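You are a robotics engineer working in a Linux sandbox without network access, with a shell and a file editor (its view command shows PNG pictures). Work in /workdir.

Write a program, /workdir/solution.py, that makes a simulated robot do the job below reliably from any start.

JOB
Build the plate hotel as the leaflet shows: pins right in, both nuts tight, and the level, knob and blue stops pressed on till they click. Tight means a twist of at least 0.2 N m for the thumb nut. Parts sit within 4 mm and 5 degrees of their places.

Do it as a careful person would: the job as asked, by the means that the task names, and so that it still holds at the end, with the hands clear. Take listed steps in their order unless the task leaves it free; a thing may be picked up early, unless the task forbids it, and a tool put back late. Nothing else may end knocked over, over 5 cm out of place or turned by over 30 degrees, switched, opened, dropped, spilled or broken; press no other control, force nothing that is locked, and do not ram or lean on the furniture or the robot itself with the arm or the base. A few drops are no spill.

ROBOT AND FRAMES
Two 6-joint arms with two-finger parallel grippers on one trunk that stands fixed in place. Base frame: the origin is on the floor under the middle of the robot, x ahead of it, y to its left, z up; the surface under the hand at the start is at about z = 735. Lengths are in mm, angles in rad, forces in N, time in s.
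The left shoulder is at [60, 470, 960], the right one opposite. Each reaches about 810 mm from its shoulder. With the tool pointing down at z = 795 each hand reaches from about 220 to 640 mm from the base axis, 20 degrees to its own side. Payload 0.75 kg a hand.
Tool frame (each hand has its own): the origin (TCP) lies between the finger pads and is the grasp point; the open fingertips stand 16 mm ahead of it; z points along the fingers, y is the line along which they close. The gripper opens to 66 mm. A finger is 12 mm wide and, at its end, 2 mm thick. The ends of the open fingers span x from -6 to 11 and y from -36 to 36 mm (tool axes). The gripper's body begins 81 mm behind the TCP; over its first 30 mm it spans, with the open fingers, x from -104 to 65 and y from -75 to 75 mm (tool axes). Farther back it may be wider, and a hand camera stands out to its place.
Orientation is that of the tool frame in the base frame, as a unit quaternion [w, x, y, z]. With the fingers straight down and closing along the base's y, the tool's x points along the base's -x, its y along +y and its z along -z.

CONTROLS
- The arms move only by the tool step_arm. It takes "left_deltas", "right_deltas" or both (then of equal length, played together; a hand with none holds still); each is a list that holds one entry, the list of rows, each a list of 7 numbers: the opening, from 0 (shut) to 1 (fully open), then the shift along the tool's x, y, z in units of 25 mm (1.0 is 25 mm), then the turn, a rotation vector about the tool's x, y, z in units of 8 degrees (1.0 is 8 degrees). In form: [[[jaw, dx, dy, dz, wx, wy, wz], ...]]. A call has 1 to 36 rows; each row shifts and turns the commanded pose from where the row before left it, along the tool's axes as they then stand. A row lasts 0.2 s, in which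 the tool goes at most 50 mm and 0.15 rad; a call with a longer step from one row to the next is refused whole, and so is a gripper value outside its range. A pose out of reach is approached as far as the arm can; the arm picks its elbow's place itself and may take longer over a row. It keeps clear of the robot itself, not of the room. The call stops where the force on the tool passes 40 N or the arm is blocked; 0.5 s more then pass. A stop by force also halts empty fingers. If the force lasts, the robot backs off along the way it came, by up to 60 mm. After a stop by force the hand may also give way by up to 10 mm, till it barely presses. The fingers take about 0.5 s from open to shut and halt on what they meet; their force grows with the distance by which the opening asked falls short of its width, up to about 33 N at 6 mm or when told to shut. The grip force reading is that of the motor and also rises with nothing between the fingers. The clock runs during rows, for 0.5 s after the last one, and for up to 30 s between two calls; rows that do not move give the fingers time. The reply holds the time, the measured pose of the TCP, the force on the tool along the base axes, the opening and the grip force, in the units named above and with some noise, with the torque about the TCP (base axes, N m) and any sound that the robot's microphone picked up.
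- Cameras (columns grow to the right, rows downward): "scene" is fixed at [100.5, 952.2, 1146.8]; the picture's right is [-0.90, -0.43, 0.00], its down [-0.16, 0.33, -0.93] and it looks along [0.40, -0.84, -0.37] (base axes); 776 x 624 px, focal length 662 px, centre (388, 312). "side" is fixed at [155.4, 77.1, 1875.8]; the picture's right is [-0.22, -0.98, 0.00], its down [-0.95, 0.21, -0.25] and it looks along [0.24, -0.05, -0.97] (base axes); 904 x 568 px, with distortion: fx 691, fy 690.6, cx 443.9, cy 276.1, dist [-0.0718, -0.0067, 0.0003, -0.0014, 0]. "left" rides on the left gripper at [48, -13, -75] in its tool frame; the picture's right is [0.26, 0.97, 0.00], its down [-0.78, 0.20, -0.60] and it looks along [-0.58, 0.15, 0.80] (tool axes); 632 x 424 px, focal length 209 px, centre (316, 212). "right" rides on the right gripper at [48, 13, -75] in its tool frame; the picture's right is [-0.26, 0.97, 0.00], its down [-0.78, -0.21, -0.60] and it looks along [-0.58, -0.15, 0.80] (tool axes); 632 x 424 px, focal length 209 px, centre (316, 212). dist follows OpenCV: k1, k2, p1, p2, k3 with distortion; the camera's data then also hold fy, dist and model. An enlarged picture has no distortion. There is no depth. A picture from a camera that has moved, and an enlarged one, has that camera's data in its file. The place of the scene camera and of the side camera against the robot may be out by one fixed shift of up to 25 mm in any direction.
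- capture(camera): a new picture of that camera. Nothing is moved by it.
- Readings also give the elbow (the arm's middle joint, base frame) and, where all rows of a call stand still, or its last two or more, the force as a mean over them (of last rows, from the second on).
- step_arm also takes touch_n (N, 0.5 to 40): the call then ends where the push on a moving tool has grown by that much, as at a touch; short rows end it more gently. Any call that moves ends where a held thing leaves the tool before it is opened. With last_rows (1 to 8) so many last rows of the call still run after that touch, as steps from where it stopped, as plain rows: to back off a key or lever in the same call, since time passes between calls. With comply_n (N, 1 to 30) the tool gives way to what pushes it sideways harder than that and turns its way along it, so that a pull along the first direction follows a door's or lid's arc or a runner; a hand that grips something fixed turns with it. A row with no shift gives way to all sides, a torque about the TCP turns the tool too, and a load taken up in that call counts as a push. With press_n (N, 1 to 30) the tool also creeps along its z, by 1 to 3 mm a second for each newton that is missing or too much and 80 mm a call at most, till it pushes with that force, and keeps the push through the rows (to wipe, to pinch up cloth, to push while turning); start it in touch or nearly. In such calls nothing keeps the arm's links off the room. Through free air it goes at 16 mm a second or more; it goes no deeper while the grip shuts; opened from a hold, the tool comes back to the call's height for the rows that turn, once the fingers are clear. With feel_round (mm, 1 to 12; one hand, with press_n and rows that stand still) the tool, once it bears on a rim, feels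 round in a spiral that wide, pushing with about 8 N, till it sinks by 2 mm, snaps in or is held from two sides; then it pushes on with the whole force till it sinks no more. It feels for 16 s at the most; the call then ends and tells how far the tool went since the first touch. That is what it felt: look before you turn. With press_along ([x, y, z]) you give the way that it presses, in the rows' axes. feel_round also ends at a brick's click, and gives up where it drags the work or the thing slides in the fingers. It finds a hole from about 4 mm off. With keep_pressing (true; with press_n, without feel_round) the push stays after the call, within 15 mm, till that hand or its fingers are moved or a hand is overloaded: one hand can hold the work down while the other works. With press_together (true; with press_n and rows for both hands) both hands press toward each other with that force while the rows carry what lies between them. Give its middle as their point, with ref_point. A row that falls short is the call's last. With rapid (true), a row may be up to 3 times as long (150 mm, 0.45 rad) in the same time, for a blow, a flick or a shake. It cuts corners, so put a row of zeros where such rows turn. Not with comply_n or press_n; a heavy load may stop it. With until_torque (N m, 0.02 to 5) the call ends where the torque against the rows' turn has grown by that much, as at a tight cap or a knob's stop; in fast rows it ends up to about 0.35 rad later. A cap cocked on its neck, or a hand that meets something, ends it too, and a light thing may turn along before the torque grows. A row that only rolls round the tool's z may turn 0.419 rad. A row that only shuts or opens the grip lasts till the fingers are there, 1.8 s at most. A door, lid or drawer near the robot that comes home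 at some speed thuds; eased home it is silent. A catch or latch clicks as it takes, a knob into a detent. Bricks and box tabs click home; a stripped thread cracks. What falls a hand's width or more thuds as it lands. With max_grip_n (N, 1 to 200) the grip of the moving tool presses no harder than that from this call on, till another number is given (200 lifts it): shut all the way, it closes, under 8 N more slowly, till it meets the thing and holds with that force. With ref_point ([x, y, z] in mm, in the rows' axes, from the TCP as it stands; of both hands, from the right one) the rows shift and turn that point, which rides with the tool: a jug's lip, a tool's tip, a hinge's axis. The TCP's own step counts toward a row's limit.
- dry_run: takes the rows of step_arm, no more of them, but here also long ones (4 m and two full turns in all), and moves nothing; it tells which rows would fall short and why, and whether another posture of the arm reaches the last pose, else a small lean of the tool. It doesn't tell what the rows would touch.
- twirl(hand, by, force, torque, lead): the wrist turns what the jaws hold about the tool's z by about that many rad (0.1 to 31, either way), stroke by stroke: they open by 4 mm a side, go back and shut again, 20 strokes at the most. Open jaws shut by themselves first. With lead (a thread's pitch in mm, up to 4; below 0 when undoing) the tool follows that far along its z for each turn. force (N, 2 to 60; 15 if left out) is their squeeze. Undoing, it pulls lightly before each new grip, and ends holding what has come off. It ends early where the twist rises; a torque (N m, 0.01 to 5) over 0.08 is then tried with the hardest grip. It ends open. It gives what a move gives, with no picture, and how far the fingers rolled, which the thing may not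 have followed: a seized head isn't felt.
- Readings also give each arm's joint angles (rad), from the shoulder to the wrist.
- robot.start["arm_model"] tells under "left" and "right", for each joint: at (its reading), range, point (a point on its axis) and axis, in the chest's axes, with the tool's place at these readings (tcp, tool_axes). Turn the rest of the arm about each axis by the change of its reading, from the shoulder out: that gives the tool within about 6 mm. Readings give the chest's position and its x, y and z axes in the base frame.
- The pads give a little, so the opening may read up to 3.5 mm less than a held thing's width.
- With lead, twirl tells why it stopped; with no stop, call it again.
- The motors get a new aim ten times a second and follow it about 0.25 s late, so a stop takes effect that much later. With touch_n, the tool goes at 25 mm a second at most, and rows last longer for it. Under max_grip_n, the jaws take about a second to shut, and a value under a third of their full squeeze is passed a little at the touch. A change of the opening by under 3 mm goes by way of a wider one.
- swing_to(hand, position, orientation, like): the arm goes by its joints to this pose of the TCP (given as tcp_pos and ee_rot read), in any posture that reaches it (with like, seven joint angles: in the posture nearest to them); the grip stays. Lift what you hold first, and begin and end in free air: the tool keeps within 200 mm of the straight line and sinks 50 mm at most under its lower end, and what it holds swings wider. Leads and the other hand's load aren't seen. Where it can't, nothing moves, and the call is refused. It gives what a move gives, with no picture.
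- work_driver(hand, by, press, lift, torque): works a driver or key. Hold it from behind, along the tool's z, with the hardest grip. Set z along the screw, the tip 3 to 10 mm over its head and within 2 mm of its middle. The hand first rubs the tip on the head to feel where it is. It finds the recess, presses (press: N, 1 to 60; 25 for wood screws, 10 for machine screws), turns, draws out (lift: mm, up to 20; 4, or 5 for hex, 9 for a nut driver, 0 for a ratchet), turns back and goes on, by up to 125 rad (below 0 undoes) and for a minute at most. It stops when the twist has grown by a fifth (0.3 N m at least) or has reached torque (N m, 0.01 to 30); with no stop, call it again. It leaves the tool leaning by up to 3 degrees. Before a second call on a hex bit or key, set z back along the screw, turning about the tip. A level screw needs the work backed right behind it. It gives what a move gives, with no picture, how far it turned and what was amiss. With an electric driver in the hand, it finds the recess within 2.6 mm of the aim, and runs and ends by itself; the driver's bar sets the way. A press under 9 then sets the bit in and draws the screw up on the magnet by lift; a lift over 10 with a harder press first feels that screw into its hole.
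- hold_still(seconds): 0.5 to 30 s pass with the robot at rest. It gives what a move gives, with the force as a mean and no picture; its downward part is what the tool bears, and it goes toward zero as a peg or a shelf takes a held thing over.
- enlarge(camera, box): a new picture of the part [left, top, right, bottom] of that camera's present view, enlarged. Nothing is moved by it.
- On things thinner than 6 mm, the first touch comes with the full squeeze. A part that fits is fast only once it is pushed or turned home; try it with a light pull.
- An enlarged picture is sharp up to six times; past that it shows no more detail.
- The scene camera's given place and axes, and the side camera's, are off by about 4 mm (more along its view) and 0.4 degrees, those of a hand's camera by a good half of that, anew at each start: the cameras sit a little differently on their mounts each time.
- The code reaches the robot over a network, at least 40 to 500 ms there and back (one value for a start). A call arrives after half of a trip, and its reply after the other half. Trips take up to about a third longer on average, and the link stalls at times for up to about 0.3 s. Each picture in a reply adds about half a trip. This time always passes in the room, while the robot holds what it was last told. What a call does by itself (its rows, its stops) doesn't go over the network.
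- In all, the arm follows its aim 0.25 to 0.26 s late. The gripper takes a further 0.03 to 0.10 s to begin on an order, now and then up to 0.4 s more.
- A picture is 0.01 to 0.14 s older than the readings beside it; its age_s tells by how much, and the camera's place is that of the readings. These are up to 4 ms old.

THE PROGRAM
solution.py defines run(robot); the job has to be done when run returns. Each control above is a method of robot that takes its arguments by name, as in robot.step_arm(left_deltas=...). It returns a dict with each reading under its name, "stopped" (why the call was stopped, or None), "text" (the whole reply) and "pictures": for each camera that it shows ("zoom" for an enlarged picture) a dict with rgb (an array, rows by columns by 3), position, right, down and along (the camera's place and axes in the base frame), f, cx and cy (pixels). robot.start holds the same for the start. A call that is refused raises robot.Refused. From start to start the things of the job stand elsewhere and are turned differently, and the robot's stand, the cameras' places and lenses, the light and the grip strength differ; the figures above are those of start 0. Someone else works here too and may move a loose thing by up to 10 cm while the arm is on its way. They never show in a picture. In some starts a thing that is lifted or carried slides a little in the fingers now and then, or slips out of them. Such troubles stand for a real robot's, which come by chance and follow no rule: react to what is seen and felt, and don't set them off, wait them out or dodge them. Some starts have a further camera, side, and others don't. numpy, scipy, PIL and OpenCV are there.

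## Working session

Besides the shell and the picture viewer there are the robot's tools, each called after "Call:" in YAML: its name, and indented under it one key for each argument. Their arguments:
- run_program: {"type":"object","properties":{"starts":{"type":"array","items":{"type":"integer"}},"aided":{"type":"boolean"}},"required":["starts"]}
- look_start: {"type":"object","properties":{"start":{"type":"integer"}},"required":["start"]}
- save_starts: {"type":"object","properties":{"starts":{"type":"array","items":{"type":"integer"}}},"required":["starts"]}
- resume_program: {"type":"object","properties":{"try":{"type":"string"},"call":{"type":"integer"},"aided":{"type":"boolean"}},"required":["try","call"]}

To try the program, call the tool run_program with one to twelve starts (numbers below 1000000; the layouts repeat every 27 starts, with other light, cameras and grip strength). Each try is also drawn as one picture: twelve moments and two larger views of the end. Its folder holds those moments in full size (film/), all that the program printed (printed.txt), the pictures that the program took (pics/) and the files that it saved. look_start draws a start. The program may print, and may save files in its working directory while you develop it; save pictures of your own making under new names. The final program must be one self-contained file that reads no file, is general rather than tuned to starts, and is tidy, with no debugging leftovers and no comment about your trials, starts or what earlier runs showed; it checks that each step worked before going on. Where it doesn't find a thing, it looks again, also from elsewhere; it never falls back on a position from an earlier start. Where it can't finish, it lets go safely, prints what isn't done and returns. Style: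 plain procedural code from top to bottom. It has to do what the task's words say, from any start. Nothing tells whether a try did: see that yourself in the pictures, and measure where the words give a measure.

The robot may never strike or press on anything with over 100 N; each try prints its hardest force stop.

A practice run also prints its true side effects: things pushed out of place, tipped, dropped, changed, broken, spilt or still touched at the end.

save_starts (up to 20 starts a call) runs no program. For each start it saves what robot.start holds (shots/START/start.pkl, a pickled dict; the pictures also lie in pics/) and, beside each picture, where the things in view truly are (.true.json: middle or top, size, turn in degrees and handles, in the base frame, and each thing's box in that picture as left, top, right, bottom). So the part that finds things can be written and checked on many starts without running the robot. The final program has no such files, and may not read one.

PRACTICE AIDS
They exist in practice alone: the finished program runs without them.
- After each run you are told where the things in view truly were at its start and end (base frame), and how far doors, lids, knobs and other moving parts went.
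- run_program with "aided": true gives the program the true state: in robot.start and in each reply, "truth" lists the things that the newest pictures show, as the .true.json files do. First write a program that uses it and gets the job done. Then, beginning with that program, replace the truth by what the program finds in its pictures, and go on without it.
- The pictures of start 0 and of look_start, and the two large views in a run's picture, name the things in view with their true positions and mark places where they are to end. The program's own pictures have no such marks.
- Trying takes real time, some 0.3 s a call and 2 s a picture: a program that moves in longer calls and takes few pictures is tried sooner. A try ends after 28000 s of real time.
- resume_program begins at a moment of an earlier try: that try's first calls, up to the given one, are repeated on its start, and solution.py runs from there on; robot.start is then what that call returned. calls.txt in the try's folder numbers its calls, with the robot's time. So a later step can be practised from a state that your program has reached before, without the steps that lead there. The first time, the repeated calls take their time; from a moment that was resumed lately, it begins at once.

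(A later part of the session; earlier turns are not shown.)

```bash
cd /workdir && cat src/k_work.py
```

```text
# ---------------------------------------------------------------- keeping track of things that stray

def play_of(thing):
    """The covariance by which the thing may stray without being noticed."""
    if thing.parent is None:
        return spread_at(upright_frame(thing), [1.5, 1.5, 0.05, 0.001, 0.001, 0.015])
    if any(thing.parent is arm.tool for arm in room.arms):
        return spread_at(inv(thing.local) @ shift(PAD), [1.5, 0.1, 1.5, 0.006, 0.06, 0.006])
    spread = [0.3, 0.4, 0.2, 0.015, 0.008, 0.012] if thing.kind == "upright" else [0.4, 0.4, 0.6, 0.015, 0.015, 0.015]
    return spread_at(shift(leading_end(thing.kind)), spread)


def stray(thing, scale):
    """Lets the thing stray by so many times its play: from where it was, or about its home if it has one."""
    kept = 1
    if thing.built and thing.home is not None:
        kept = np.sqrt(max(1 - scale ** 2, 0))
        thing.local = blend(thing.home, thing.local, kept)
    loosen(thing, play_of(thing) * scale ** 2, kept)


def belief():
    return room.cov.copy(), [t.local for t in room.things]


def believe(state):
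    room.cov = state[0].copy()
    for thing, local in zip(room.things, state[1]):
        thing.local = local


def follow_up(arm, pictures, thing, least=0.6):
    """Observes a thing that may have strayed, and takes it to have strayed no more than it must."""
    before, fits = belief(), []
    for scale in (0.08, 1, 3.5):
        for loose in [t for t in room.things if rides_on(thing, t)]:
            stray(loose, scale)
        fit = fit_thing(arm, pictures, thing, thorough=scale > 1)
        fit.state = belief()
        believe(before)
        if fit.count < 12 and scale < 1:
            return None
        if fit.match >= least and fit.surprise < 25:
            fits.append(fit)
    for fit in fits:
        if fit.score + 4 > 0.96 * max(other.score for other in fits):
            believe(fit.state)
            correct(fit.H, fit.S, fit.change, fit.cov)
            return True
    return False


def lies_reversed(arm, pictures, thing):
    """Whether a loose thing fits the pictures better end for end; if so, that is taken in."""
    long = thing.kind in ("nest", "upright", "pin")
    if thing.parent is not None or not (long or (thing.fallen and thing.kind in ("stop", "level"))):
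        return False
    before, fits, middle = belief(), [], shift(middle_of(thing.shape))
    for angle in 0, pi:
        flip = rot_z(angle) if thing.kind in ("nest", "pin") else rot_y(angle)
        set_on_table(thing, place(thing) @ middle @ pose(flip) @ inv(middle), 12 if long else 2)
        fits.append((fit_thing(arm, pictures, thing, thorough=long), belief()))
        believe(before)
    (straight, _), (fit, state) = fits
    if fit.match < 0.75 or (fit.match < straight.match + 0.07 if long else fit.proof < straight.proof + 4):
        return False
    believe(state)
    correct(fit.H, fit.S, fit.change, fit.cov)
    return True


def look_at(arm, thing, margin=12):
    """Whether the thing shows about where and how it is believed to be; None if that is out of sight."""
    pictures = look_over(arm, apply(place(thing), skin_of(thing.shape)), margin)
    return follow_up(arm, pictures, thing) and not lies_reversed(arm, pictures, thing)


def search_round(arm, thing, point):
    """Looks for a missing thing that may have fallen from this point."""
    thing.fallen = thing.kind != "foot" and thing.shape is not TARGET_IN_HOLDER
    for distance, leans, across in (370, (0, 15, 30), EY), (370, (0, 15, 30), EX), (300, (45, 60), None):
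        if thing in room.missing and go_and_view(arm, (*point[:2], TABLE), distance, leans, across):
            study(arm, (*point[:2], 320))


def look_again(arm, thing):
    """Looks for a thing that has just been missed: where it was, then on the table round that."""
    middle = centre_of(thing)
    for distance, leans in (200, (0, 15, 30, 45)), (330, (0, 15, 30)), (260, (30, 45)):
        if go_and_view(arm, middle, distance, leans):
            if thing in room.things and look_at(arm, thing):
                return
            if not thing.built and thing in room.things:
                lose(thing)
            if (thing in room.missing and find_in_view(arm, shoot_clear_half(arm), thing, (*middle[:2], 170))
                    and make_sure(arm, thing)):
                return
    if thing in room.things:
        lose(thing)
    search_round(arm, thing, middle)


# ---------------------------------------------------------------- taking a part

def steer(arm, goal, point=PAD, tolerance=0.7, tries=3):
    """Brings the tool to the goal, till this point of it is within the tolerance."""
    for _ in range(tries):
        if norm(apply(goal, point) - apply(place(arm.tool), point)) > tolerance and not glide(arm, goal):
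            return False
    return True


def holds(arm, width):
    return max(width - 5, 1.2) < arm.width < width + 4


def reach_for(arm, thing, grip, width, approach):
    """Comes by these joint angles and shuts the fingers on the thing. Backs away and looks if that fails."""
    arm.jaw = min(width + SPARE, OPEN)
    if not travel(arm, approach):
        return False
    seen = look_at(arm, thing)
    if seen or (seen is None and thing.fallen):
        goal = place(thing) @ grip
        if glide(arm, goal @ shift(0, 0, -12), 14) and steer(arm, goal, PAD, 1.2):
            set_jaw(arm, 0)
            if holds(arm, width):
                return True
        let_go(arm, width)
        if look_at(arm, thing):
            return False
    look_again(arm, thing)
    return False


def let_go(arm, width):
    """Opens the fingers, leaves what they held where it is and backs away."""
    set_jaw(arm, min(width + SPARE - 2, OPEN))
    T = place(arm.tool)
    return any(glide(arm, shift(0, 0, up) @ T @ shift(0, 0, -back))
               for back, up in ((50, 0), (30, 0), (20, 20), (0, 25)))


def grasp(plan, approach):
    """Grips the part where it is; the fingers centre and square it between them."""
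    arm, part, grip = plan.arm, plan.part, plan.pick.squared
    park(other_arm(arm))
    if not reach_for(arm, part, plan.pick.grip, plan.width, approach):
        return False
    if part.shape is TARGET_IN_HOLDER:
        add_thing("holder", None, place(part))
        part.shape = KINDS["target"].shape
    hand_over(part, arm.tool)
    part.built, part.local = False, part.local @ plan.pick.grip @ inv(grip)
    pads = inv(part.local) @ shift(PAD)
    loosen(part, spread_at(pads, [0.3, 2.5, 0.3, 0.04, 0.01, 0.06]))
    measure(part, arm.tool, inv(grip), spread_at(pads, [30, 0.15, 30, 0.006, 1, 0.006]))
    return True


def take(plan):
    if not grasp(plan, plan.pick.path[1]):
        return False
    glide(plan.arm, shift(plan.pick.poses[2][:3, 3] - plan.pick.poses[0][:3, 3]) @ place(plan.arm.tool))
    if not look_at(plan.arm, plan.part, 8):
        set_jaw(plan.arm, 0, 3)
    return True


# ---------------------------------------------------------------- fitting a part

SNAP_FITS = "knob", "stop", "level"


def tool_at(plan, offset):
    """The tool's pose that holds the part at this offset from its seat."""
    return seat_pose(plan.seat) @ shift(offset) @ plan.put.symmetry @ inv(plan.part.local @ plan.pick.symmetry)


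def offset_of(plan):
    """Where the part's leading end is, from where it belongs."""
    tip = leading_end(plan.part.kind)
    return apply(inv(seat_pose(plan.seat)) @ place(plan.part), tip) - tip


def still_out(plan):
    return -offset_of(plan) @ plan.seat.way


def way_in_hand(plan):
    return (inv(place(plan.arm.tool)) @ seat_pose(plan.seat))[:3, :3] @ plan.seat.way


def has_snapped():
    return max(room.heard.rfind("snap"), room.heard.rfind("click")) > room.heard.rfind("pop")


def has_entered(plan):
    inside = still_out(plan) < plan.seat.depth - 3 and norm(np.cross(offset_of(plan), plan.seat.way)) < 6
    return inside or (plan.seat.kind in SNAP_FITS and has_snapped())


def is_home(plan):
    """Whether the part is right in and square; a long one must not be turned aside either."""
    kind, way = plan.seat.kind, plan.seat.way
    tilt = turn_vector(inv(seat_pose(plan.seat) @ plan.put.symmetry @ inv(plan.pick.symmetry)) @ place(plan.part))
    aside = {"nest": 2.3, "upright": 6, "bar": 6, "post": 6, "target": 6}.get(kind, 360)
    return (norm(offset_of(plan)) < 4 and still_out(plan) < 2.5
            and norm(np.cross(tilt, way)) < radians(6) and abs(tilt @ way) < radians(aside))


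def look_at_fit(plan):
    """Looks at the part's leading end and at the mouth of its seat. False if either isn't there."""
    arm, part, seat = plan.arm, plan.part, plan.seat
    tip = leading_end(part.kind)
    points = [apply(place(part), tip), apply(seat_pose(seat), tip - seat.depth * seat.way)]
    pictures = look_over(arm, points, np.clip(norm(part.shape.hi - part.shape.lo) / 1.5, 22, 34))
    return False not in [follow_up(arm, pictures, thing) for thing in (part, seat.parent)]


def search_pattern(way):
    """Offsets across the way, from the middle outward."""
    a, b = [axis for axis in np.eye(3) if axis @ way == 0]
    rings = (0, 2), (1.2, 5), (2.3, 5)
    return [r * (a * cos(2.4 * k + r) + b * sin(2.4 * k + r)) for r, count in rings for k in range(count)]


def sink_to_mouth(plan, aside):
    """Brings the part just short of the mouth in short steps, so that no joint turns back."""
    seat, corrections = plan.seat, 0
    for _ in range(6):
        above = still_out(plan) - seat.depth
        corrections += above < 4.5
        if corrections > 2 or (corrections and norm(np.cross(offset_of(plan) - aside, seat.way)) < 0.7):
            break
        height = min(above - 0.3, max(3.5, 0.55 * above))
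        glide(plan.arm, tool_at(plan, aside - seat.way * (seat.depth + height)))


def enter(plan, aside, feel):
    """Tries to bring the part's leading end into the mouth of its seat, if need be by feel."""
    arm, seat = plan.arm, plan.seat
    glide(arm, tool_at(plan, aside - seat.way * (seat.depth + 11)))
    look_at_fit(plan)
    sink_to_mouth(plan, aside)
    if holds(arm, plan.width):
        bear_on(arm, line_to(arm, tool_at(plan, aside - seat.way * (seat.depth - 7)), 2.5) or [arm.q])
        if not has_entered(plan):
            relax(arm)
            if feel:
                command(arm, [arm.aim], press_n=4, feel_round=4, press_along=way_in_hand(plan).tolist())
                stand_easy(arm)
        look_at_fit(plan)


def push_home(plan):
    """Slides the entered part to the end of its way and presses it there, a snap fit till it clicks."""
    arm, seat = plan.arm, plan.seat
    snaps = seat.kind in SNAP_FITS
    bear_on(arm, line_to(arm, tool_at(plan, seat.way * 2), 5) or [arm.q])
    for newtons in (8, 13, 18, 23, 27) if snaps else (seat.force,):
        if not (snaps and has_snapped()):
            force = way_in_hand(plan) * newtons
            press(arm, np.r_[force, np.cross(PAD, force)])
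    relax(arm)
    look_at_fit(plan)
    return has_snapped() if snaps else is_home(plan)


def can_go_on(plan):
    """Whether the part is still held, and so that the hand can bring it home."""
    q = joints_for(plan.arm, tool_at(plan, 2 * plan.seat.way))
    return (holds(plan.arm, plan.width) and q is not None
            and gap(arm_bodies(plan.arm, q, plan.width)[2:4], all_but([plan.part]), 2) >= 2)


def insert(plan):
    """Brings the held part home from the stage, or from where it already is; else takes it back to the stage."""
    arm, seat, room.heard = plan.arm, plan.seat, ""
    for count, aside in enumerate(search_pattern(seat.way)):
        if can_go_on(plan) and (count or not has_entered(plan)):
            enter(plan, aside, count % 2 and len(KINDS[seat.kind].turns) == 24)
        if not can_go_on(plan):
            break
        if has_entered(plan) and push_home(plan):
            return True
    if holds(arm, plan.width):
        for step in seat.way * min(still_out(plan) - seat.depth - 8, 0), seat.stage + seat.way * (seat.depth + 8):
            glide(arm, shift(seat_pose(seat)[:3, :3] @ step) @ place(arm.tool))
    return False


def carry(plan):
    """Takes the held part to the stage of its seat."""
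    for _ in range(3):
        stage = joints_for(plan.arm, tool_at(plan, plan.seat.stage))
        if holds(plan.arm, plan.width) and stage is not None and travel(plan.arm, stage):
            return holds(plan.arm, plan.width)
    return False


def release(plan):
    """Leaves the part in its seat, and looks whether it stays there."""
    arm, part, seat = plan.arm, plan.part, plan.seat
    hand_over(part, seat.parent)
    part.built, part.plan = seat.parent is not None, plan
    home = seat.local @ plan.put.symmetry @ inv(plan.pick.symmetry)
    if part.built:
        part.home = None if part.kind == "nut" else home
        loosen(part, play_of(part))
        measure(part, seat.parent, home, play_of(part))
    else:
        set_on_table(part, shift(*part.local[:2, 3] - home[:2, 3], 0) @ home, 3)
    let_go(arm, plan.width)
    part.fast = part.kind in SNAP_FITS and has_snapped()
    if not look_at(arm, part):
        look_again(arm, part)


def set_down(plan):
    """Lowers the held part onto its spot on the table."""
    arm, way = plan.arm, plan.seat.way
    look_at(arm, plan.part, 8)
    steer(arm, tool_at(plan, -4 * way))
    bear_on(arm, line_to(arm, tool_at(plan, 3 * way), 3) or [arm.q])
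    relax(arm)
    release(plan)


def give_up(plan):
    """Gets rid of a part that did not go in: puts it on the table, or looks where it has fallen."""
    arm, part = plan.arm, plan.part
    if holds(arm, plan.width):
        room.letdowns += [plan.pick.poses[0], plan.put.poses[0]]
        held = Record(**{**vars(plan), "grip": inv(part.local @ plan.pick.symmetry), "total": 0})
        obstacles = gather(surroundings(arm))
        downs = filter(None, (with_put(held, spot, obstacles, 3) for spot in free_spots(part)))
        for down in itertools.islice(downs, 8):
            if holds(arm, plan.width) and carry(down):
                return set_down(down)
    hand_over(part, None)
    lose(part)
    let_go(arm, plan.width)
    search_round(arm, part, centre_of(part))


def fit_in(plan):
    """Inserts the held part and lets go of it. One that slips there may have stayed in the seat."""
    if insert(plan) or not holds(plan.arm, plan.width):
        release(plan)
    else:
        give_up(plan)


def move_part(plan):
    """Takes a part to its seat, or to a spot on the table."""
    if not take(plan):
        room.letdowns.append(plan.pick.poses[0])
    elif not carry(plan):
        give_up(plan)
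    elif plan.seat.parent is None:
        set_down(plan)
    elif look_at_fit(plan) or look_at_fit(plan):
        fit_in(plan)
    else:
        give_up(plan)
        look_again(plan.arm, things_of("foot")[0])


def press_in_again(part):
    """Grips a part that is in its seat and pushes it home once more."""
    plan = part.plan
    approach = joints_for(plan.arm, place(part) @ plan.pick.grip @ shift(0, 0, -50))
    if approach is not None and grasp(plan, approach):
        fit_in(plan)
```

```bash
cd /workdir && cat src/l_nut.py src/m_site.py src/z_run.py
```

```text
# ---------------------------------------------------------------- screwing a nut down
# The hand cannot reach the studs from straight above. It leans, and swings round the stud in strokes.

NUT_DOWN, NUT_WIDTH, PITCH, TIGHT = 195.2, 26, 1.0, 0.27


def stroke_for(arm, stud, grip, obstacles):
    """The longest run of clockwise turns of this grip about the stud that the arm can swing through."""
    best, run, last = [], [], None
    for angle in -np.arange(80) * radians(7.5):
        q = joints_for(arm, stud @ pose(rot_z(angle)) @ grip)
        if q is not None:
            bodies = arm_bodies(arm, q, NUT_WIDTH + SPARE)
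            if awkwardness(q) > 0.7 or gap(bodies[2:4], obstacles, 12) < 12 or gap(bodies[:2], obstacles, 1) < 1:
                q = None
        if q is None or (run and np.abs(q - last).max() > 0.3):
            run = []
        if q is not None:
            run, last = run + [angle], q
        best = max(best, run[:20], key=len)
    return best


def plan_stroke(nut):
    """The arm, the grip and the turns that give the longest stroke."""
    stud = place(nut.parent) @ shift(0, 0, NUT_DOWN)
    obstacles = all_but([nut])
    return max((Record(arm=arm, grip=grip, turns=stroke_for(arm, stud, grip, obstacles))
                for arm in room.arms for grip, _ in grips_of("nut") if lean_of(grip) < radians(48)),
               key=lambda stroke: len(stroke.turns) - lean_of(stroke.grip))


def swing(stroke, nut, turns, lower=0):
    """The joint angles for these turns of the grip about the stud; the last step is slowed."""
    stud = place(nut.parent) @ shift(0, 0, nut.local[2, 3] - lower)
    turns = [*turns[:-1], *np.interp([0.55, 0.85, 1], [0, 1], turns[-2:])]
    path = [joints_for(stroke.arm, stud @ pose(rot_z(angle)) @ stroke.grip) for angle in turns]
    return [q for q in path if q is not None] or [stroke.arm.q]


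def height_of_nut(arm, nut):
    """Looks at the nut. Returns how far it stands above the tie bar, or None if it is not on the stud."""
    pictures = look_over(arm, [centre_of(nut)], 35)
    loosen(nut, np.diag([0, 0, 0.4, 0, 0, 0]))
    seen = [follow_up(arm, pictures, thing) for thing in (things_of("bar", True)[0], nut.parent, nut)]
    return nut.local[2, 3] - NUT_DOWN if seen[2] else None


def screw_down(nut):
    """Turns the nut till it sits on the bar and twice in a row resists with the tight torque."""
    stroke = plan_stroke(nut)
    arm, turns, stalls, height = stroke.arm, stroke.turns, 0, None
    park(other_arm(arm))
    arm.jaw = NUT_WIDTH + SPARE
    if len(turns) < 5 or not (travel(arm, swing(stroke, nut, turns[1::-1], -22)[-1])):
        return False
    height_of_nut(arm, nut)
    glide(arm, true_pose(arm, swing(stroke, nut, turns[1::-1])[-1]))
    for count in range(int(16 * pi / PITCH / (turns[0] - turns[-1])) + 15):
        if count % 5 == 0 or stalls or height is None:
            height = height_of_nut(arm, nut)
        steer(arm, true_pose(arm, swing(stroke, nut, turns[1::-1])[-1]), PAD, 2.5, 2)
        set_jaw(arm, 0)
        before, gripped = place(arm.tool), holds(arm, NUT_WIDTH)
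        steps = np.arange(turns[0], turns[-1], -0.04)[1:25] if stalls else turns[1:]
        free = not gripped or bear_on(arm, swing(stroke, nut, steps, 1.5), until_torque=TIGHT)
        turned = norm(turn_vector(inv(before) @ place(arm.tool)))
        nut.local[2, 3] = max(NUT_DOWN, nut.local[2, 3] - PITCH * turned / (2 * pi))
        stalls = 0 if free else stalls + 1
        set_jaw(arm, NUT_WIDTH + SPARE)
        if not gripped or (stalls > 1 and height is not None and height < 1.8) or stalls > 5:
            break
        back = [angle for angle in turns[::-1] if turns[0] - angle < turned - 0.05]
        follow(arm, swing(stroke, nut, [turns[0] - turned] + back + turns[:1] * (not back)))
    let_go(arm, NUT_WIDTH)
    nut.fast = gripped and 1 < stalls <= 5
# ---------------------------------------------------------------- making room
# The hands can build the hotel only with its front toward them, and cannot reach behind its tower.

SITE = pose(rot_z(-pi / 2), (440, -30, TABLE))
LAG = 0.11
PLATE = make_shape([box(-165, 165, -100, 100, 0, 55, 8)])
TOWER = make_shape([box(-90, 90, 55, 95, 0, 240, 8)])
SHELVES = make_shape([box(-110, 110, -105, 55, 0, 165, 8)])


def stands_well(foot):
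    miss = twist_of(inv(SITE) @ place(foot))
    return abs(miss[0]) < 75 and -60 < miss[1] < 35 and abs(miss[5]) < 0.12


def way_of(foot):
    """The poses by which the foot is drawn near, then to the middle, and then turned.

    The turn ends LAG beyond the site, since the soft arms trail by that much.
    """
    T, way = place(foot), []
    beyond = SITE @ pose(rot_z(np.copysign(LAG, yaw_of(inv(T) @ SITE))))
    stops = [T, pose(T[:3, :3], (SITE[0, 3], *T[1:3, 3])), pose(T[:3, :3], (*SITE[:2, 3], T[2, 3])), SITE, beyond]
    for A, B in zip(stops, stops[1:]) if not stands_well(foot) else ():
        move = twist_of(inv(A) @ B)
        count = int(max(norm(move[:3]) / 15, norm(move[3:]) / 0.1))
        way += [blend(A, B, (k + 1) / count) for k in range(count)]
    return way


def loose_parts():
    """The parts that may be moved about on the table, the largest first."""
    return sorted((t for t in room.things if t.kind in KIT and t.kind not in ("foot", "leaflet", "target")
                   and t.parent is None), key=lambda t: -np.prod(t.shape.hi - t.shape.lo))


def can_be_taken(part, site):
    """Whether a hand that reaches the part's seat will get at the part when its turn comes."""
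    hands = {"post": ["right"], "level": ["left"]}.get(part.kind, ["left", "right"])
    built = {"upright": [], **dict.fromkeys(("pin", "bar", "nut", "knob"), [TOWER])}.get(part.kind, [TOWER, SHELVES])
    obstacles = gather([(shape, site) for shape in [KINDS["foot"].shape] + built]
                       + [body_of(t) for t in room.things if t.kind in ("stand", "leaflet", "target")])
    return any(plan.arm.name in hands for plan in all_picks(part, obstacles, 2.7))


def put_aside(part, lies_badly):
    """Takes the part to a free spot where it does not lie badly. False if there is no way to."""
    obstacles = all_but([part])
    picks = by_cost(all_picks(part, obstacles))
    spots = (spot for spot in free_spots(part) if picks and not lies_badly(lying_at(part, spot)))
    plans = filter(None, (complete(picks, with_put, spot, obstacles) for spot in itertools.islice(spots, 150)))
    plans = by_cost(itertools.islice(plans, 3))
    if plans:
        move_part(plans[0])
    return bool(plans)


def clear_around(parts):
    """Moves one neighbour away from these parts."""
    near = gather([body_of(part) for part in parts])

    def distance(other):
        return gap([body_of(other)], near, 90)
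    return any(put_aside(other, lambda t: distance(t) < 90)
               for other in sorted(loose_parts(), key=distance) if other not in parts and distance(other) < 90)


def hauls_for(arm, foot, way):
    """The grips on the foot by which the arm can follow the start of the way."""
    found = []
    for grip, width in grips_of("foot"):
        path = []
        for T in [place(foot) @ grip @ shift(0, 0, -BACK_OFF)] + [T @ grip for T in [place(foot)] + way[:12]]:
            q = joints_for(arm, T)
            if q is None or awkwardness(q) > 0.9 or (path and np.abs(q - path[-1]).max() > 0.6):
                break
            path.append(q)
        if len(path) > 2 and lean_of(grip) < radians(55):
            found.append(Record(arm=arm, grip=grip, width=width, path=path, point=apply(grip, PAD)))
    return found


def plan_haul(foot, way, obstacles):
    """A grip for each hand, far apart, with which both follow the way for long; or none."""
    def merit(pair):
        lever = min(norm(pair[0].point - pair[1].point), 220)
        shallow = sum(hand.point[2] < 22 for hand in pair)
        return min(len(hand.path) - 2 for hand in pair) * lever ** 2 * (lever > 100) / (
            1 + 3 * shallow + sum(0.3 * lean_of(hand.grip) ** 2 for hand in pair))

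    def is_clear(pair):
        for angles in zip(*[hand.path for hand in pair]):
            left, right = [arm_bodies(hand.arm, q, hand.width + SPARE) for hand, q in zip(pair, angles)]
            if gap(left, gather(right), 25) < 25 or gap(left[:4] + right[:4], obstacles, 8) < 8:
                return False
        return True
    pairs = sorted(itertools.product(*[hauls_for(arm, foot, way) for arm in room.arms]), key=merit, reverse=True)
    return next((pair for pair in pairs if merit(pair) > 0 and is_clear(pair)), ())


def haul(foot, hands):
    """Grips the foot with both hands and slides it over the table."""
    holding = []
    for hand in hands:
        if reach_for(hand.arm, foot, hand.grip, hand.width, hand.path[0]):
            holding.append(hand)
    if len(holding) == 2:
        count = min(len(hand.path) for hand in hands)
        paths = [np.linspace(a, b, 3)[1:] for hand in hands
                 for a, b in zip([hand.arm.q] + hand.path[2:count], hand.path[2:count])]
        play([(hand.arm, aims_for(hand.arm, path)) for hand, path in zip(hands, np.reshape(paths, (2, -1, 6)))])
        for hand in hands:
            relax(hand.arm)
        now, own = [apply(place(hand.arm.tool), PAD) for hand in hands], [hand.point for hand in hands]
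        R = rot_z(np.arctan2(*(now[1] - now[0])[1::-1]) - np.arctan2(*(own[1] - own[0])[1::-1]))
        set_on_table(foot, pose(R, (*(np.mean(now, 0) - R @ np.mean(own, 0))[:2], TABLE)), 5)
    for hand in holding:
        let_go(hand.arm, hand.width)
    if not look_at(hands[0].arm, foot):
        look_again(hands[0].arm, foot)


def make_room(foot):
    """Brings the foot to where it can be worked on, and first every part out of its way and into reach."""
    def lies_badly(part, margin=22):
        return gap([body_of(part)], swept, margin) < margin or not can_be_taken(part, SITE if way else place(foot))
    for _ in range(45):
        if not look_for(["foot"]):
            return False
        way = way_of(foot)
        hands = plan_haul(foot, way, all_but([foot]))
        wanted = hands or plan_haul(foot, way, all_but([foot] + loose_parts()))
        swept = gather([(PLATE, T) for T in way] + [body for hand in wanted for q in hand.path
                                                    for body in arm_bodies(hand.arm, q, hand.width + SPARE)[:4]])
        if not any(put_aside(part, lies_badly) for part in loose_parts() if lies_badly(part, 8)):
            if not hands:
                break
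            haul(foot, hands)
    return stands_well(foot)
# ---------------------------------------------------------------- the job

def set_up(robot):
    vars(room).update(robot=robot, cov=np.zeros((0, 0)), nodes=[], things=[], missing=[], heard="", letdowns=[],
                      chance=np.random.RandomState(0), verbose=0)
    stand = add_thing("stand", None, np.eye(4), [0.1, 0.1, 12, 0.002, 0.002, 0.001])
    room.arms = [add_arm(name, stand, robot.start) for name in ("left", "right")]
    for arm in room.arms:
        calibrate_camera(arm, make_picture(robot.start["pictures"][arm.name]))
    for kind, count in KIT.items():
        for _ in range(count):
            lose(add_thing(kind, None, np.eye(4)))
    next(t for t in room.missing if t.kind == "target").shape = TARGET_IN_HOLDER


def part_in(seat):
    return next((t for t in things_of(seat.kind, True)
                 if t.parent is seat.parent and norm(t.local[:3, 3] - seat.local[:3, 3]) < 25), None)


def is_done(part):
    """Whether a part that has been put in needs no more work."""
    return part.fast if part.kind in ("nut", *SNAP_FITS) else is_home(part.plan)


def advance(parts, seats):
    """Makes the next move toward filling the seats, with a fallen part first. False if there is none."""
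    fallen = [part for part in parts if part.fallen]
    plan = (fallen and plan_next(fallen, seats)) or plan_next(parts, seats)
    if plan:
        move_part(plan)
    return bool(plan) or clear_around(parts)


def fill(seats):
    """Fits a part into each of the seats. Returns whether that worked."""
    kind = seats[0].kind
    for _ in range(8 * len(seats)):
        unfinished = [part for part in map(part_in, seats) if part and not is_done(part)]
        empty = [seat for seat in seats if not part_in(seat)]
        if unfinished:
            (screw_down if kind == "nut" else press_in_again)(unfinished[0])
        elif empty:
            look_for([kind, "foot"])
            if not (things_of("foot") and things_of(kind) and advance(things_of(kind), empty)):
                return False
        else:
            return True
    return False


def steps():
    """The leaflet's steps: for each a name and the seats to fill."""
    foot = things_of("foot")[0]
    yield "uprights", [make_seat("upright", foot, (x, 75.8, 14), 40, 8) for x in (-60, 60)]
    pins = [make_seat("pin", foot, (x, 61.8, 34), 29, 8, EY) for x in (-60, 60)]
    yield "pins", pins
    yield "tie bar", [make_seat("bar", foot, (0, 75.8, 199.2), 23, 5)]
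    uprights = things_of("upright", True)
    yield "thumb nuts", [make_seat("nut", upright, (0, 0, NUT_DOWN + 6.8), 6, 3) for upright in uprights]
    yield "knob", [make_seat("knob", things_of("bar", True)[0], (0, 0, 10), 12, 20)]
    for pin in things_of("pin", True):
        press_in_again(pin)
    yield "pins", pins
    for name, height in ("lower", 49.9), ("upper", 120.2):
        nests = [make_seat("nest", u, (0, -93.1, height), 21.8, 4, aside=-25 * EY) for u in uprights]
        yield name + " nests", nests
        yield name + " stops", [make_seat("stop", part_in(nest), (0, -74.6, 29.8), 10, 20) for nest in nests]
        yield name + " nests", nests
    yield "post", [make_seat("post", foot, (138, -59.8, 14), 16, 10)]
    yield "level", [make_seat("level", foot, (-135.3, -59.8, 14), 6, 20)]
    yield "camera target", [make_seat("target", things_of("post", True)[0], (0, 0, 44), 14, 4)]


def build():
    if not (things_of("foot") and make_room(things_of("foot")[0])):
        print("Not done: the foot could not be found or brought into reach, and nothing is built.")
        return
    for name, seats in steps():
        if not fill(seats):
            print("Not done:", name, "and the steps after it.")
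            return


def run(robot):
    set_up(robot)
    survey()
    build()
    for arm in room.arms:
        park(arm)
```

```bash
cd /workdir && cat dev/harness.py dev/mk.sh dev/build.py dev/sub.py dev/load.py; cat dev/t_fall2.py dev/tp.py dev/t_plan.py dev/allplan.sh
```

```text
# ================= development harness
import pickle as _pk, time as _time, os as _os, re as _re, sys as _sys
np.set_printoptions(precision=2,suppress=True,linewidth=250)
class _Bot:
    def __init__(s,r,n=0): s.r=r;s.n=n;s.start=r.start;s.Refused=r.Refused;s.t=0;s.last=None
    def __getattr__(s,k):
        f=getattr(s.r,k)
        def g(**kw):
            if k=='step_arm': _maybe_drop(kw)
            o=f(**kw);s.truth=o.get('truth') or getattr(s,'truth',None);s.n+=1;s.t=o.get('clock',s.t)
            if k not in('capture','enlarge'):
                s.last=o
                extra=[l for l in o['text'].split('\n') if l.strip() and not _re.match(r'(clock|left_|right_|chest|stops so far|(left|right) joints allow)',l)]
                if o.get('stopped') or extra: LOG('   reply',[e.replace('; the commanded pose is now the measured one','')[:90] for e in extra] or o.get('stopped'))
            return o
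        return g
_drop={};_rs=np.random.RandomState(int(_time.time()*1e3)%2**31)
def _maybe_drop(kw):
    """Opens the fingers for a moment at a random row of a carry, to practise what follows a drop."""
    fr=_sys._getframe(2);names=[]
    while fr: names.append(fr.f_code.co_name);fr=fr.f_back
    if not _drop.get('armed') or not ('carry' in names or ('take' in names and 'grasp' not in names and _rs.rand()<0.25)): return
    for arm in room.arms:
        rows=kw.get(arm.name+'_deltas',[[]])[0]
        if len(rows)>4 and load_of(arm):
            k=_rs.randint(2,len(rows)-1) if 'carry' in names else len(rows)-2
            for r in rows[k:k+2]: r[0]=min(1,(arm.width+7)/OPEN)
            del rows[k+3:]
            rows+=[[0.,0,0,0,0,0,0]]*min(3,36-len(rows));_drop.clear();_drop['done']=arm;LOG('TEST DROP',load_of(arm)[0].kind,'row',k,'in',[n for n in names if n in('carry','take')])
_tr0=take_reply
def take_reply(reply):
    if _drop.pop('done',None): reply['stopped']='test drop'
    return _tr0(reply)
def SHOT(tag,arm,pictures,**more):
    import copy
    shapes=[(t,t.shape) for t in room.things+room.missing]
    for t,_ in shapes: t.shape='T' if t.shape is TARGET_IN_HOLDER else None
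    _os.makedirs('dumps',exist_ok=True)
    _pk.dump(dict(room={k:v for k,v in vars(room).items() if k!='robot'},arm=arm.name,truth=getattr(room.robot,'truth',None),pictures=[(cv2.imencode('.png',p.rgb)[1],p.f,p.centre) for p in pictures],**more),open(f'dumps/{room.robot.n:04d}_{tag}.pkl','wb'))
    for t,s in shapes: t.shape=s
_logf=None;_depth=[0];_ims=[]
def LOG(*a):
    global _logf
    if _logf is None: _logf=open('log.txt','a')
    print(f'[{room.robot.n} {room.robot.t:.0f}]',' '*_depth[0],*a,file=_logf,flush=True)
def CK(tag=''):
    d={k:v for k,v in vars(room).items() if k!='robot'}
    _pk.dump(d,open(f'ck_{room.robot.n}.pkl','wb'));LOG('CHECKPOINT',room.robot.n,tag)
def _wrap(name,pre=None,post=None):
    f=globals().get(name)
    if f is None: return
    def g(*a,**k):
        c=pre(*a,**k) if pre else None
        _depth[0]+=1
        try: r=f(*a,**k)
        finally: _depth[0]-=1
        if post: post(r,c,*a,**k)
        return r
    globals()[name]=g
def _draw(arm,p,things):
    im=(255*(p.rgb/255.)**0.75).astype(np.uint8).copy();c=place(arm.camera)
    for t in things:
        T=inv(c)@place(t);S=edges_in_view([p],[(t.shape,np.eye(4))],T,blockers_for(arm,t,c),7)
        if len(S):
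            w=edge_equations([p],S,T,1)[2]
            for u,ww in zip(project(p,apply(T,S[:,:3])),w): cv2.circle(im,(int(u[0]*8),int(u[1]*8)),7,(0,255,0) if ww>0.4 else (255,0,0),-1,cv2.LINE_AA,3)
    return im
_seen={}
def _post_fu(r,c,arm,pictures,thing,*a,**k):
    Z=inv(c)@relative(thing,arm.camera)[0];m=middle_of(thing.shape)
    f=_lastfits[-3:]
    LOG('see',thing.kind,r,'moved',(place(thing)[:3,:3]@(apply(Z,m)-m)).round(1),round(np.degrees(norm(turn_vector(Z))),1),'n',f[0].count,' '.join(f'{x.match:.2f}/{x.score:.0f}/{x.surprise:.0f}' for x in f));_lastfits.clear()
    n=room.robot.n
    if _seen.get('n')!=n: _seen.update(n=n,things=[])
    _seen['things'].append(thing)
    if thing.kind in DUMP:
        _os.makedirs('obs',exist_ok=True);p=pictures[-1]
        _pk.dump((cv2.imencode('.png',p.rgb)[1],p.f,p.centre,relative(thing,arm.camera)[0],[(next((k for k in KINDS if KINDS[k].shape is s),-1 if s is FINGERS[-1] else 1 if s is FINGERS[1] else None),T,m) for s,T,m in blockers_for(arm,thing,place(arm.camera))],r),open(f'obs/{thing.kind}_{n:04d}.pkl','wb'))
    if OVERLAYS:
        _os.makedirs('ov',exist_ok=True)
        cv2.imwrite(f'ov/{n:04d}.jpg',np.hstack([_draw(arm,p,_seen['things']) for p in pictures])[...,::-1],[1,88])
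_lastfits=[]
def _showplan(plan):
    f=lambda o:f"lean {np.degrees(lean_of(o.poses[0])):.0f} az {np.degrees(np.arctan2(o.poses[0][1,2],o.poses[0][0,2])):.0f} cam {'low' if o.poses[0][2,0]<0 else 'top'} c {o.cost:.1f}+{o.total-o.cost:.1f}"
    return f"{plan.part.kind}@{centre_of(plan.part)[:2].round()} {plan.arm.name} -> {seat_pose(plan.seat)[:3,3].round()} | pick {f(plan.pick)} | put {f(plan.put)} | total {plan.total:.1f}"
_cur={}
def _off():
    p=_cur.get('plan')
    return (f'off {offset_of(p).round(1)} rot {np.degrees(turn_vector(inv(seat_pose(p.seat)@p.put.symmetry)@place(p.part)@p.pick.symmetry)).round(1)} w {p.arm.width:.1f} F {np.array(room.robot.last[p.arm.name+"_force"]).round()} Mz {room.robot.last[p.arm.name+"_moment"][2]}' if p and p.part.parent is p.arm.tool and norm(offset_of(p))<100 else '')
def _post_follow(r,c,arm,path):
    a,b=true_pose(arm,path[-1]),place(arm.tool)
    LOG('follow',arm.name[0],'' if r else 'STOPPED',len(path),'miss',(b[:3,3]-a[:3,3]).round(1),_off())
    _pk.dump((arm.name,c,path,arm.q,arm.strain,room.robot.last[arm.name+'_force'],room.robot.last[arm.name+'_moment'],room.robot.t,[t.kind for t in load_of(arm)]),open('moves.pkl','ab'))
def instrument():
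    _wrap('fit_thing',None,lambda r,c,*a,**k:_lastfits.append(r))
    _wrap('follow_up',lambda arm,p,t,*a,**k:relative(t,arm.camera)[0],_post_fu)
    _wrap('plan_next',lambda *a:(CK(a[0][0].kind),_time.process_time())[1],lambda r,c,*a:(LOG('PLAN',r and _showplan(r),f'{_time.process_time()-c:.1f}s'),_cur.update(plan=r)))
    _wrap('move_part',lambda p:(p.seat.parent is None and 'put_aside' in [_sys._getframe(k).f_code.co_name for k in(2,3)] and (CK('aside'),LOG('PLAN ASIDE',_showplan(p))),_cur.update(plan=p)))
    _wrap('haul',lambda f,h:(CK('haul'),LOG('HAUL from',place(f)[:2,3].round(),np.degrees(yaw_of(place(f))).round(),[(x.point[:2].round(),len(x.path)-2,np.degrees(lean_of(x.grip)).round()) for x in h])),lambda r,c,f,h:LOG('HAULED to',place(f)[:2,3].round(),np.degrees(yaw_of(place(f))).round()))
    _wrap('play',None,lambda r,c,m,**k:len(m)>1 and LOG('play',r,[(np.array(room.robot.last[a.name+'_force']).round(),(place(a.tool)[:3,3]-true_pose(a,a.goal)[:3,3]).round(),a.width) for a,_ in m]))
    _wrap('plan_stroke',lambda n:CK('screw'),lambda r,c,n:LOG('STROKE',r.arm.name,len(r.turns),np.degrees(lean_of(r.grip))))
    _wrap('press_in_again',lambda p:(CK('again'),_cur.update(plan=getattr(p,'plan',None))))
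    _wrap('follow',lambda arm,p:(arm.q,arm.aim-arm.q),_post_follow)
    for n in ('bear_on','press','relax','set_jaw'): _wrap(n,None,lambda r,c,arm,*a,n=n,**k:_sys._getframe(2).f_code.co_name in('follow','relax') or LOG(n,r,f'w {arm.width:.1f}',_off()))
    for n in ('take','grasp','carry','insert','push_home','look_for','look_again','survey','screw_down','height_of_nut','give_up','press_in_again','is_done','release'): _wrap(n,None,lambda r,c,*a,n=n,**k:LOG(n.upper(),r))
    for n in ('travel','glide'): _wrap(n,None,lambda r,c,*a,n=n,**k:r or LOG(n,'FAILED'))
    _wrap('study',None,lambda r,c,*a:LOG('study missing',[t.kind for t in room.missing]))
_s0=steps;UPTO=99
def steps():
    for k,s in enumerate(_s0()):
        if k>=UPTO: return
        yield s
_run0=run
def run(robot):
    import traceback
    instrument();bot=_Bot(robot)
    try:
        if RESUME:
            vars(room).update(_pk.load(open(RESUME,'rb')));bot.n=int(_re.findall(r'ck_(\d+)',RESUME)[0]);room.robot=bot
            for a in room.arms:
                if not hasattr(a,'goal'):
                    sg,bd=sag_and_band(a.q);a.strain=np.clip((a.lead-np.array([0, -15.5, -7, 0, 0, 0]) / 1e3)/a.band,-1,1);a.goal=a.q;a.aim=a.q+sg+bd*a.strain
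            for t in room.things+room.missing:
                t.shape=TARGET_IN_HOLDER if t.kind=='target' and len(t.shape.corners)>1 else KINDS[t.kind].shape
            q0=[a.q for a in room.arms];take_reply(robot.start)
            for a,q in zip(room.arms,q0):
                if np.abs(a.q-q).max()>0.012: LOG('RESUME DIFFERS',a.name,a.q-q);stand_easy(a)
            EXPERIMENT()
        else:
            room.robot=bot;_run0(bot)
    except SystemExit: pass
    except Exception: print(traceback.format_exc()[-900:])
    CK('end');print('calls',bot.n,'t',round(bot.t),'built',sum(t.built for t in room.things))
EXPERIMENT=lambda:build()
DUMP=();RESUME=None;OVERLAYS=True
#!/bin/bash
# usage: dev/mk.sh [checkpoint.pkl] [extra python text]
cd /workdir
echo "RESUME=$( [ -n "$1" ] && echo "'/workdir/runs/$1'" || echo None )" > /tmp/cfg.py
echo "$2" >> /tmp/cfg.py
python dev/build.py dev/harness.py /tmp/cfg.py
import sys,glob
def source(): return '\n\n\n'.join(open(f).read().strip('\n') for f in sorted(glob.glob('/workdir/src/*.py')))+'\n'
if __name__=='__main__':
    s=source()
    for f in sys.argv[1:]: s+='\n\n'+open(f).read()
    open('/workdir/solution.py','w').write(s);compile(s,'solution.py','exec');print(len(s.split('\n')),'lines')
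def sub(f,a,b,n=1):
    f='/workdir/'+(f if '/' in f else 'src/'+f+'.py')
    s=open(f).read(); assert a in s,(f,a); open(f,'w').write(s.replace(a,b) if n==0 else s.replace(a,b,n))
def redef(f,name,new):
    import re
    f='/workdir/'+(f if '/' in f else 'src/'+f+'.py')
    s=open(f).read(); m=re.search(r'^def '+name+r'\(.*?(?=^\n\n(?:\S)|\Z)',s,re.S|re.M); assert m,(f,name)
    open(f,'w').write(s[:m.start()]+(new.strip('\n')+'\n' if new else '')+s[m.end()+(0 if new else 2):])
import sys,glob,pickle,time,json,os
sys.path.insert(0,'/workdir/dev')
for _f in sorted(glob.glob('/workdir/src/*.py')): exec(compile(open(_f).read(),_f,'exec'))
exec(open('/workdir/dev/draw.py').read())
from mont import mont
np.set_printoptions(precision=2,suppress=True,linewidth=200)
exec(open('/workdir/dev/dumps.py').read())
c=pickle.load(open('data/cases.pkl','rb'))
def press_in_again(p): pass
def show(plan):
    f=lambda o:f"lean {np.degrees(lean_of(o.poses[0])):.0f} c {o.cost:.1f}+{o.total-o.cost:.1f}"
    return f"{plan.arm.name} -> {'table' if plan.seat.parent is None else 'seat'} {seat_pose(plan.seat)[:3,3].round()} | pick {f(plan.pick)} | put {f(plan.put)} | total {plan.total:.1f}"
for k in sys.argv[1].split(','):
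    for i,case in enumerate(c[k]):
        if len(sys.argv)>2 and str(i) not in sys.argv[2:]: continue
        for f in case['files']:
            d,arm,pics=load_dump(f);room.verbose=0
            thing=[t for t in room.missing if t.kind==k][-1];thing.fallen=True
            if not find_in_view(arm,pics,thing,(*case['at'][:2],220)): continue
            ghosts=[t for t in room.nodes if getattr(t,'ghost',0)]
            for t in ghosts: t.fallen=False;t.shape=KINDS[t.kind].shape
            room.things+=ghosts
            seats=next([s for s in seats if not part_in(s)] for n,seats in steps() if any(not part_in(s) for s in seats))
            print(k,i,centre_of(thing).round(),'tilt',round(np.degrees(np.arccos((place(thing)@inv(KINDS[k].rest))[2,2]))),end=': ')
            for n in range(4):
                t0=time.time();plan=plan_next([thing],seats)
                print(plan and show(plan),f'{time.time()-t0:.0f}s',end=' || ',flush=True)
                if not plan or plan.seat.parent is not None: break
                thing.local=plan.seat.local
            print();break
import sys
exec(open('dev/t_plan.py').read().rsplit("if __name__",1)[0])
exec(open('dev/t_find.py').read().split("if __name__")[0]);exec(open('dev/plan_pic.py').read())
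PARK=np.array([-0.25, -0.6, 1.9, 0, 1.3, 0])
def world(s,foot=None):
    st=pickle.load(open(f'shots/{s}/start.pkl','rb'));set_up(Record(start=st))
    for a in room.arms: set_joints(a,PARK)
    for t in truths(s):
        k=names[t['name']];c=t['centre'];R=rot_z(radians(t['yaw']))
        m=[u for u in room.missing if u.kind==k]
        if not m: continue
        T=pose(R,(c[0],c[1],TABLE))@KINDS[k].rest;m[0].local=T
        m[0].local=shift(*(np.array(c)-centre_of(m[0]))[:2],0)@T
        room.missing.remove(m[0]);room.things.append(m[0])
    extra=pickle.load(open('data/extra.pkl','rb')).get(int(s)%27)
    if extra is None:
        y=0
        extra=[('leaflet',pose(rot_z(-pi/2),(690,290,TABLE))@KINDS['leaflet'].rest)]
        for k,p in(('knob',(560,400)),('level',(560,480)),('stop',(660,-250)),('stop',(640,-340)),('stop',(600,250)),('stop',(600,200))):
            for d in np.random.RandomState(1).normal(0,30,(50,2)):
                T=shift(*(p+d),TABLE)
                if gap([(KINDS[k].shape,T)],gather([body_of(t) for t in room.things]+[(KINDS[a].shape,b) for a,b in extra]),35)>=35: extra.append((k,T));break
    for k,T in extra:
        m=[u for u in room.missing if u.kind==k]
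        if m and all(norm(T[:2,3]-place(t)[:2,3])>20 for t in things_of(k)): m[0].local=T;room.missing.remove(m[0]);room.things.append(m[0])
    if foot is not None: things_of('foot')[0].local=foot
    mark_bench()
def show(plan):
    a=plan.arm;f=lambda o:f"lean {np.degrees(lean_of(o.poses[0])):.0f} az {np.degrees(np.arctan2(o.poses[0][1,2],o.poses[0][0,2])):.0f} cam {'low' if o.poses[0][2,0]<0 else 'top'} c {o.cost:.1f}+{o.total-o.cost:.1f}"
    return f"{plan.part.kind} w{plan.width} {a.name} | pick {f(plan.pick)} | put {f(plan.put)} | total {plan.total:.1f}"
log=[];ims=[];VERB=0
def press_in_again(p): pass
def look_for(k): return True
def is_done(p): return True
def move_part(plan):
    part,seat=plan.part,plan.seat
    if VERB: print(seat_pose(seat)[:3,3].round(),show(plan))
    if seat.parent is None: log.append(part.kind[:4]+'>')
    if plan.total>4: log.append(f'{part.kind}:{plan.total:.1f}')
    assert part in room.things;part.parent,part.local,part.built,part.shape=seat.parent,seat.local,seat.parent is not None,KINDS[part.kind].shape
def haul(foot,hands):
    n=min(len(h.path) for h in hands)-2;foot.local=way_of(foot)[n-1];log.append(f'haul{n}/{norm(hands[0].point-hands[1].point):.0f}')
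def sim(s,foot=None):
    world(s,foot);F=things_of('foot')[0];log.clear();t=time.process_time();head=f'{s} {place(F)[:2,3].round()} {np.degrees(yaw_of(place(F))):.0f}'
    if not make_room(F): log.append('ROOM FAIL')
    log.append('|');ims.append(plan_pic(s))
    for name,seats in steps():
        if not fill(seats):
            for seat in [x for x in seats if not part_in(x)]:
                k=seat.kind
                if things_of(k):
                    part=things_of(k)[0];log.append(f'{k}:FAIL@{centre_of(part)[:2].round()},{np.degrees(yaw_of(place(part))):.0f}')
                    part.parent,part.local,part.built=seat.parent,seat.local,True
                else: log.append(k+':none')
    print(head,' '.join(log),f'{time.process_time()-t:.0f}s',flush=True)
if __name__=='__main__':
    VERB=int(sys.argv[1])
    for s in sys.argv[2:]: sim(s)
    mont(ims,f'v/p{sys.argv[2]}.png',cols=2,w=675)
cd /workdir
export OMP_NUM_THREADS=1
timeout 560 python dev/t_plan.py 0 $1 > /tmp/p1.txt 2>&1 &
timeout 560 python dev/t_plan.py 0 $2 > /tmp/p2.txt 2>&1; wait; cat /tmp/p1.txt /tmp/p2.txt
```

```bash
cd /workdir && cat dev/ev.sh dev/sh.sh dev/stat.py dev/x_drop2.py dev/dumps.py; du -sh runs data shots; df -h . | tail -1; nproc; free -g
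```

```text
#!/bin/bash
# events of a run; plans are shown only before trouble
/workdir/dev/lg.sh $1 | awk -F'[[ ]' -v a=${2:-0} -v b=${3:-99999} '$2>=a && $2<=b' | grep -E "PLAN|STROKE|reply|LOOK_AGAIN|GIVE_UP|FAILED|(TAKE|CARRY|INSERT|PUSH_HOME) False|end$" | grep -v -E "heard: (a )?snap'\]|twist|torque" | sed -E 's/ \| pick.*total/ t/; s/ +/ /g; s/\[ /[/g; s/\.( |\])/\1/g; s/ [0-9.]+s$//; s/^\[([0-9]+) [0-9]+\]/\1/' | cut -c1-110 | awk '/PLAN|STROKE/{if(p!="")n=n" "k; p=$0; k=$1":"substr($3,1,4); next} {if(n!="")print "  ok"n; n=""; if(p!="")print p; p=""; print "     "$0} END{print "  ok"n; if(p!="")print p}'
#!/bin/bash
/workdir/dev/lg.sh $1 | awk -F'[[ ]' -v a=$2 -v b=$3 '$2>=a && $2<=b' | sed -E 's/ +/ /g; s/\[ /[/g; s/^\[([0-9]+) [0-9]+\]/\1/; s/ Mz .*//; s/follow [lr] [0-9]+ miss \[[^]]*\]/f/; s/ moved / /; s/\.( |\])/\1/g' | cut -c1-140 | grep -v -E "^[0-9]+ (f *|IS_DONE.*|CHECKPOINT.*|RELEASE.*)$"
import sys,re,glob
kinds=sys.argv[1].split(',');rows=[]
for d in sys.argv[2:]:
  for f in sorted(glob.glob(f'/workdir/runs/{d}/log.txt')):
    L=open(f).read().split('\n');idx=[i for i,l in enumerate(L) if ' PLAN ' in l or 'CHECKPOINT' in l and ('again' in l or 'screw' in l or 'end' in l)]+[len(L)]
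    for a,b in zip(idx,idx[1:]):
        m=re.search(r'\[(\d+).*PLAN (\w+)@.*?\] (\w+) -> \[(.*?)\].*put lean (\S+) az (\S+) cam (\w+) c (\S+) \| total (\S+)',L[a])
        if not m or m[2] not in kinds: continue
        z=float(m[4].split()[2])
        if z<745: continue
        seg=L[a:b];res=[l.split()[-1] for l in seg if 'INSERT' in l]
        if not res: continue
        n=sum('bear_on' in l for l in seg[:[i for i,l in enumerate(seg) if 'INSERT' in l][0]])
        first=next((re.search(r'off \[(.*?)\]',l) for l in seg if 'bear_on' in l),None)
        rows.append((m[2],round(z/10),n,f"{f.split('/')[-2][4:]:8s}{m[1]:>5} {m[2]} z{z:.0f} {m[3][0]} lean {m[5]} az {m[6]} {m[7]} t{m[9]} pushes {n} {res[0]} first {' '.join(first[1].split()) if first else ''}"))
import collections
c=collections.Counter((r[0],r[2]<=2) for r in rows);print(sorted(c.items()))
for r in sorted(rows):
    if r[2]>2 or len(kinds)==1: print(r[3])

OVERLAYS=False
def press_in_again(p): pass
def CK(tag=''): pass
def build():
    for kind in ():
        part=min(things_of(kind),key=lambda t:centre_of(t)[0]);arm=room.arms[int(centre_of(part)[1]<0)];park(other_arm(arm))
        for lean in (20,45,60,70):
            if go_and_view(arm,centre_of(part),140,(lean,)):
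                ps=look_over(arm,[centre_of(part)],28);follow_up(arm,ps,part);SHOT('geo_'+kind,arm,ps,part=room.things.index(part))
    for name,seats in steps():
        for seat in seats:
            if part_in(seat): continue
            kind=seat.kind
            plan=kind in ('nest','stop','post','level','target') and things_of(kind) and plan_next(things_of(kind),[seat])
            if plan:
                _drop['armed']=1
                if take(plan):
                    arm,part=plan.arm,plan.part
                    if _drop: carry(plan)
                    if not holds(arm,plan.width):
                        at=centre_of(part);hand_over(part,None);lose(part);let_go(arm,plan.width);LOG('DROPPED',kind,at.round())
                        for distance,leans in (330,(0,15,30)),(230,(15,30,45)):
                            if go_and_view(arm,(*at[:2],TABLE),distance,leans): SHOT('drop_'+kind,arm,shoot_clear_half(arm),at=at)
                    else: give_up(plan)
                _drop.clear()
            ghost=add_thing(kind,seat.parent,seat.local);ghost.built=ghost.ghost=True
exec(open('/workdir/dev/dims2.py').read())
NAMES={'hotel foot':'foot','slotted upright':'upright','locking pin':'pin','plate nest':'nest','tie bar':'bar','target post':'post','camera target':'target','thumb nut':'nut','plate stop':'stop'}
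def load_dump(f):
    d=pickle.load(open(f,'rb'));vars(room).update(d['room'])
    for t in room.things+room.missing: t.shape=TARGET_IN_HOLDER if isinstance(t.shape,str) else KINDS[t.kind].shape
    room.things[:]=[t for t in room.things if not getattr(t,'ghost',0)]
    arm=next(a for a in room.arms if a.name==d['arm'])
    pics=[make_picture(dict(rgb=cv2.imdecode(png,1),f=fl,cx=c[0]+.5,cy=c[1]+.5,right=EX,down=EY,along=EZ,position=(0,0,0))) for png,fl,c in d['pictures']]
    return d,arm,pics
_ld=load_dump
def load_dump(f):
    r=_ld(f)
    for t in room.things+room.missing: t.fallen=getattr(t,'fallen',False)
    return r
6.0G	runs
119M	data
197M	shots
/dev/vda        252G  7.8G   74G  10% /
2
               total        used        free      shared  buff/cache   available
Mem:               3           0           3           0           0           3
Swap:              0           0           0
```

```bash
cd /workdir && export OMP_NUM_THREADS=1 && (timeout 500 python dev/t_fall2.py nut 0 10 11 2>&1 | cut -c1-250)
```

```text
nut 0 [624. 110. 744.] tilt 179: None 8s || 
nut 10 [615.  98. 743.] tilt 180: None 8s || 
nut 11 [615.  99. 743.] tilt 178: None 4s || 
```

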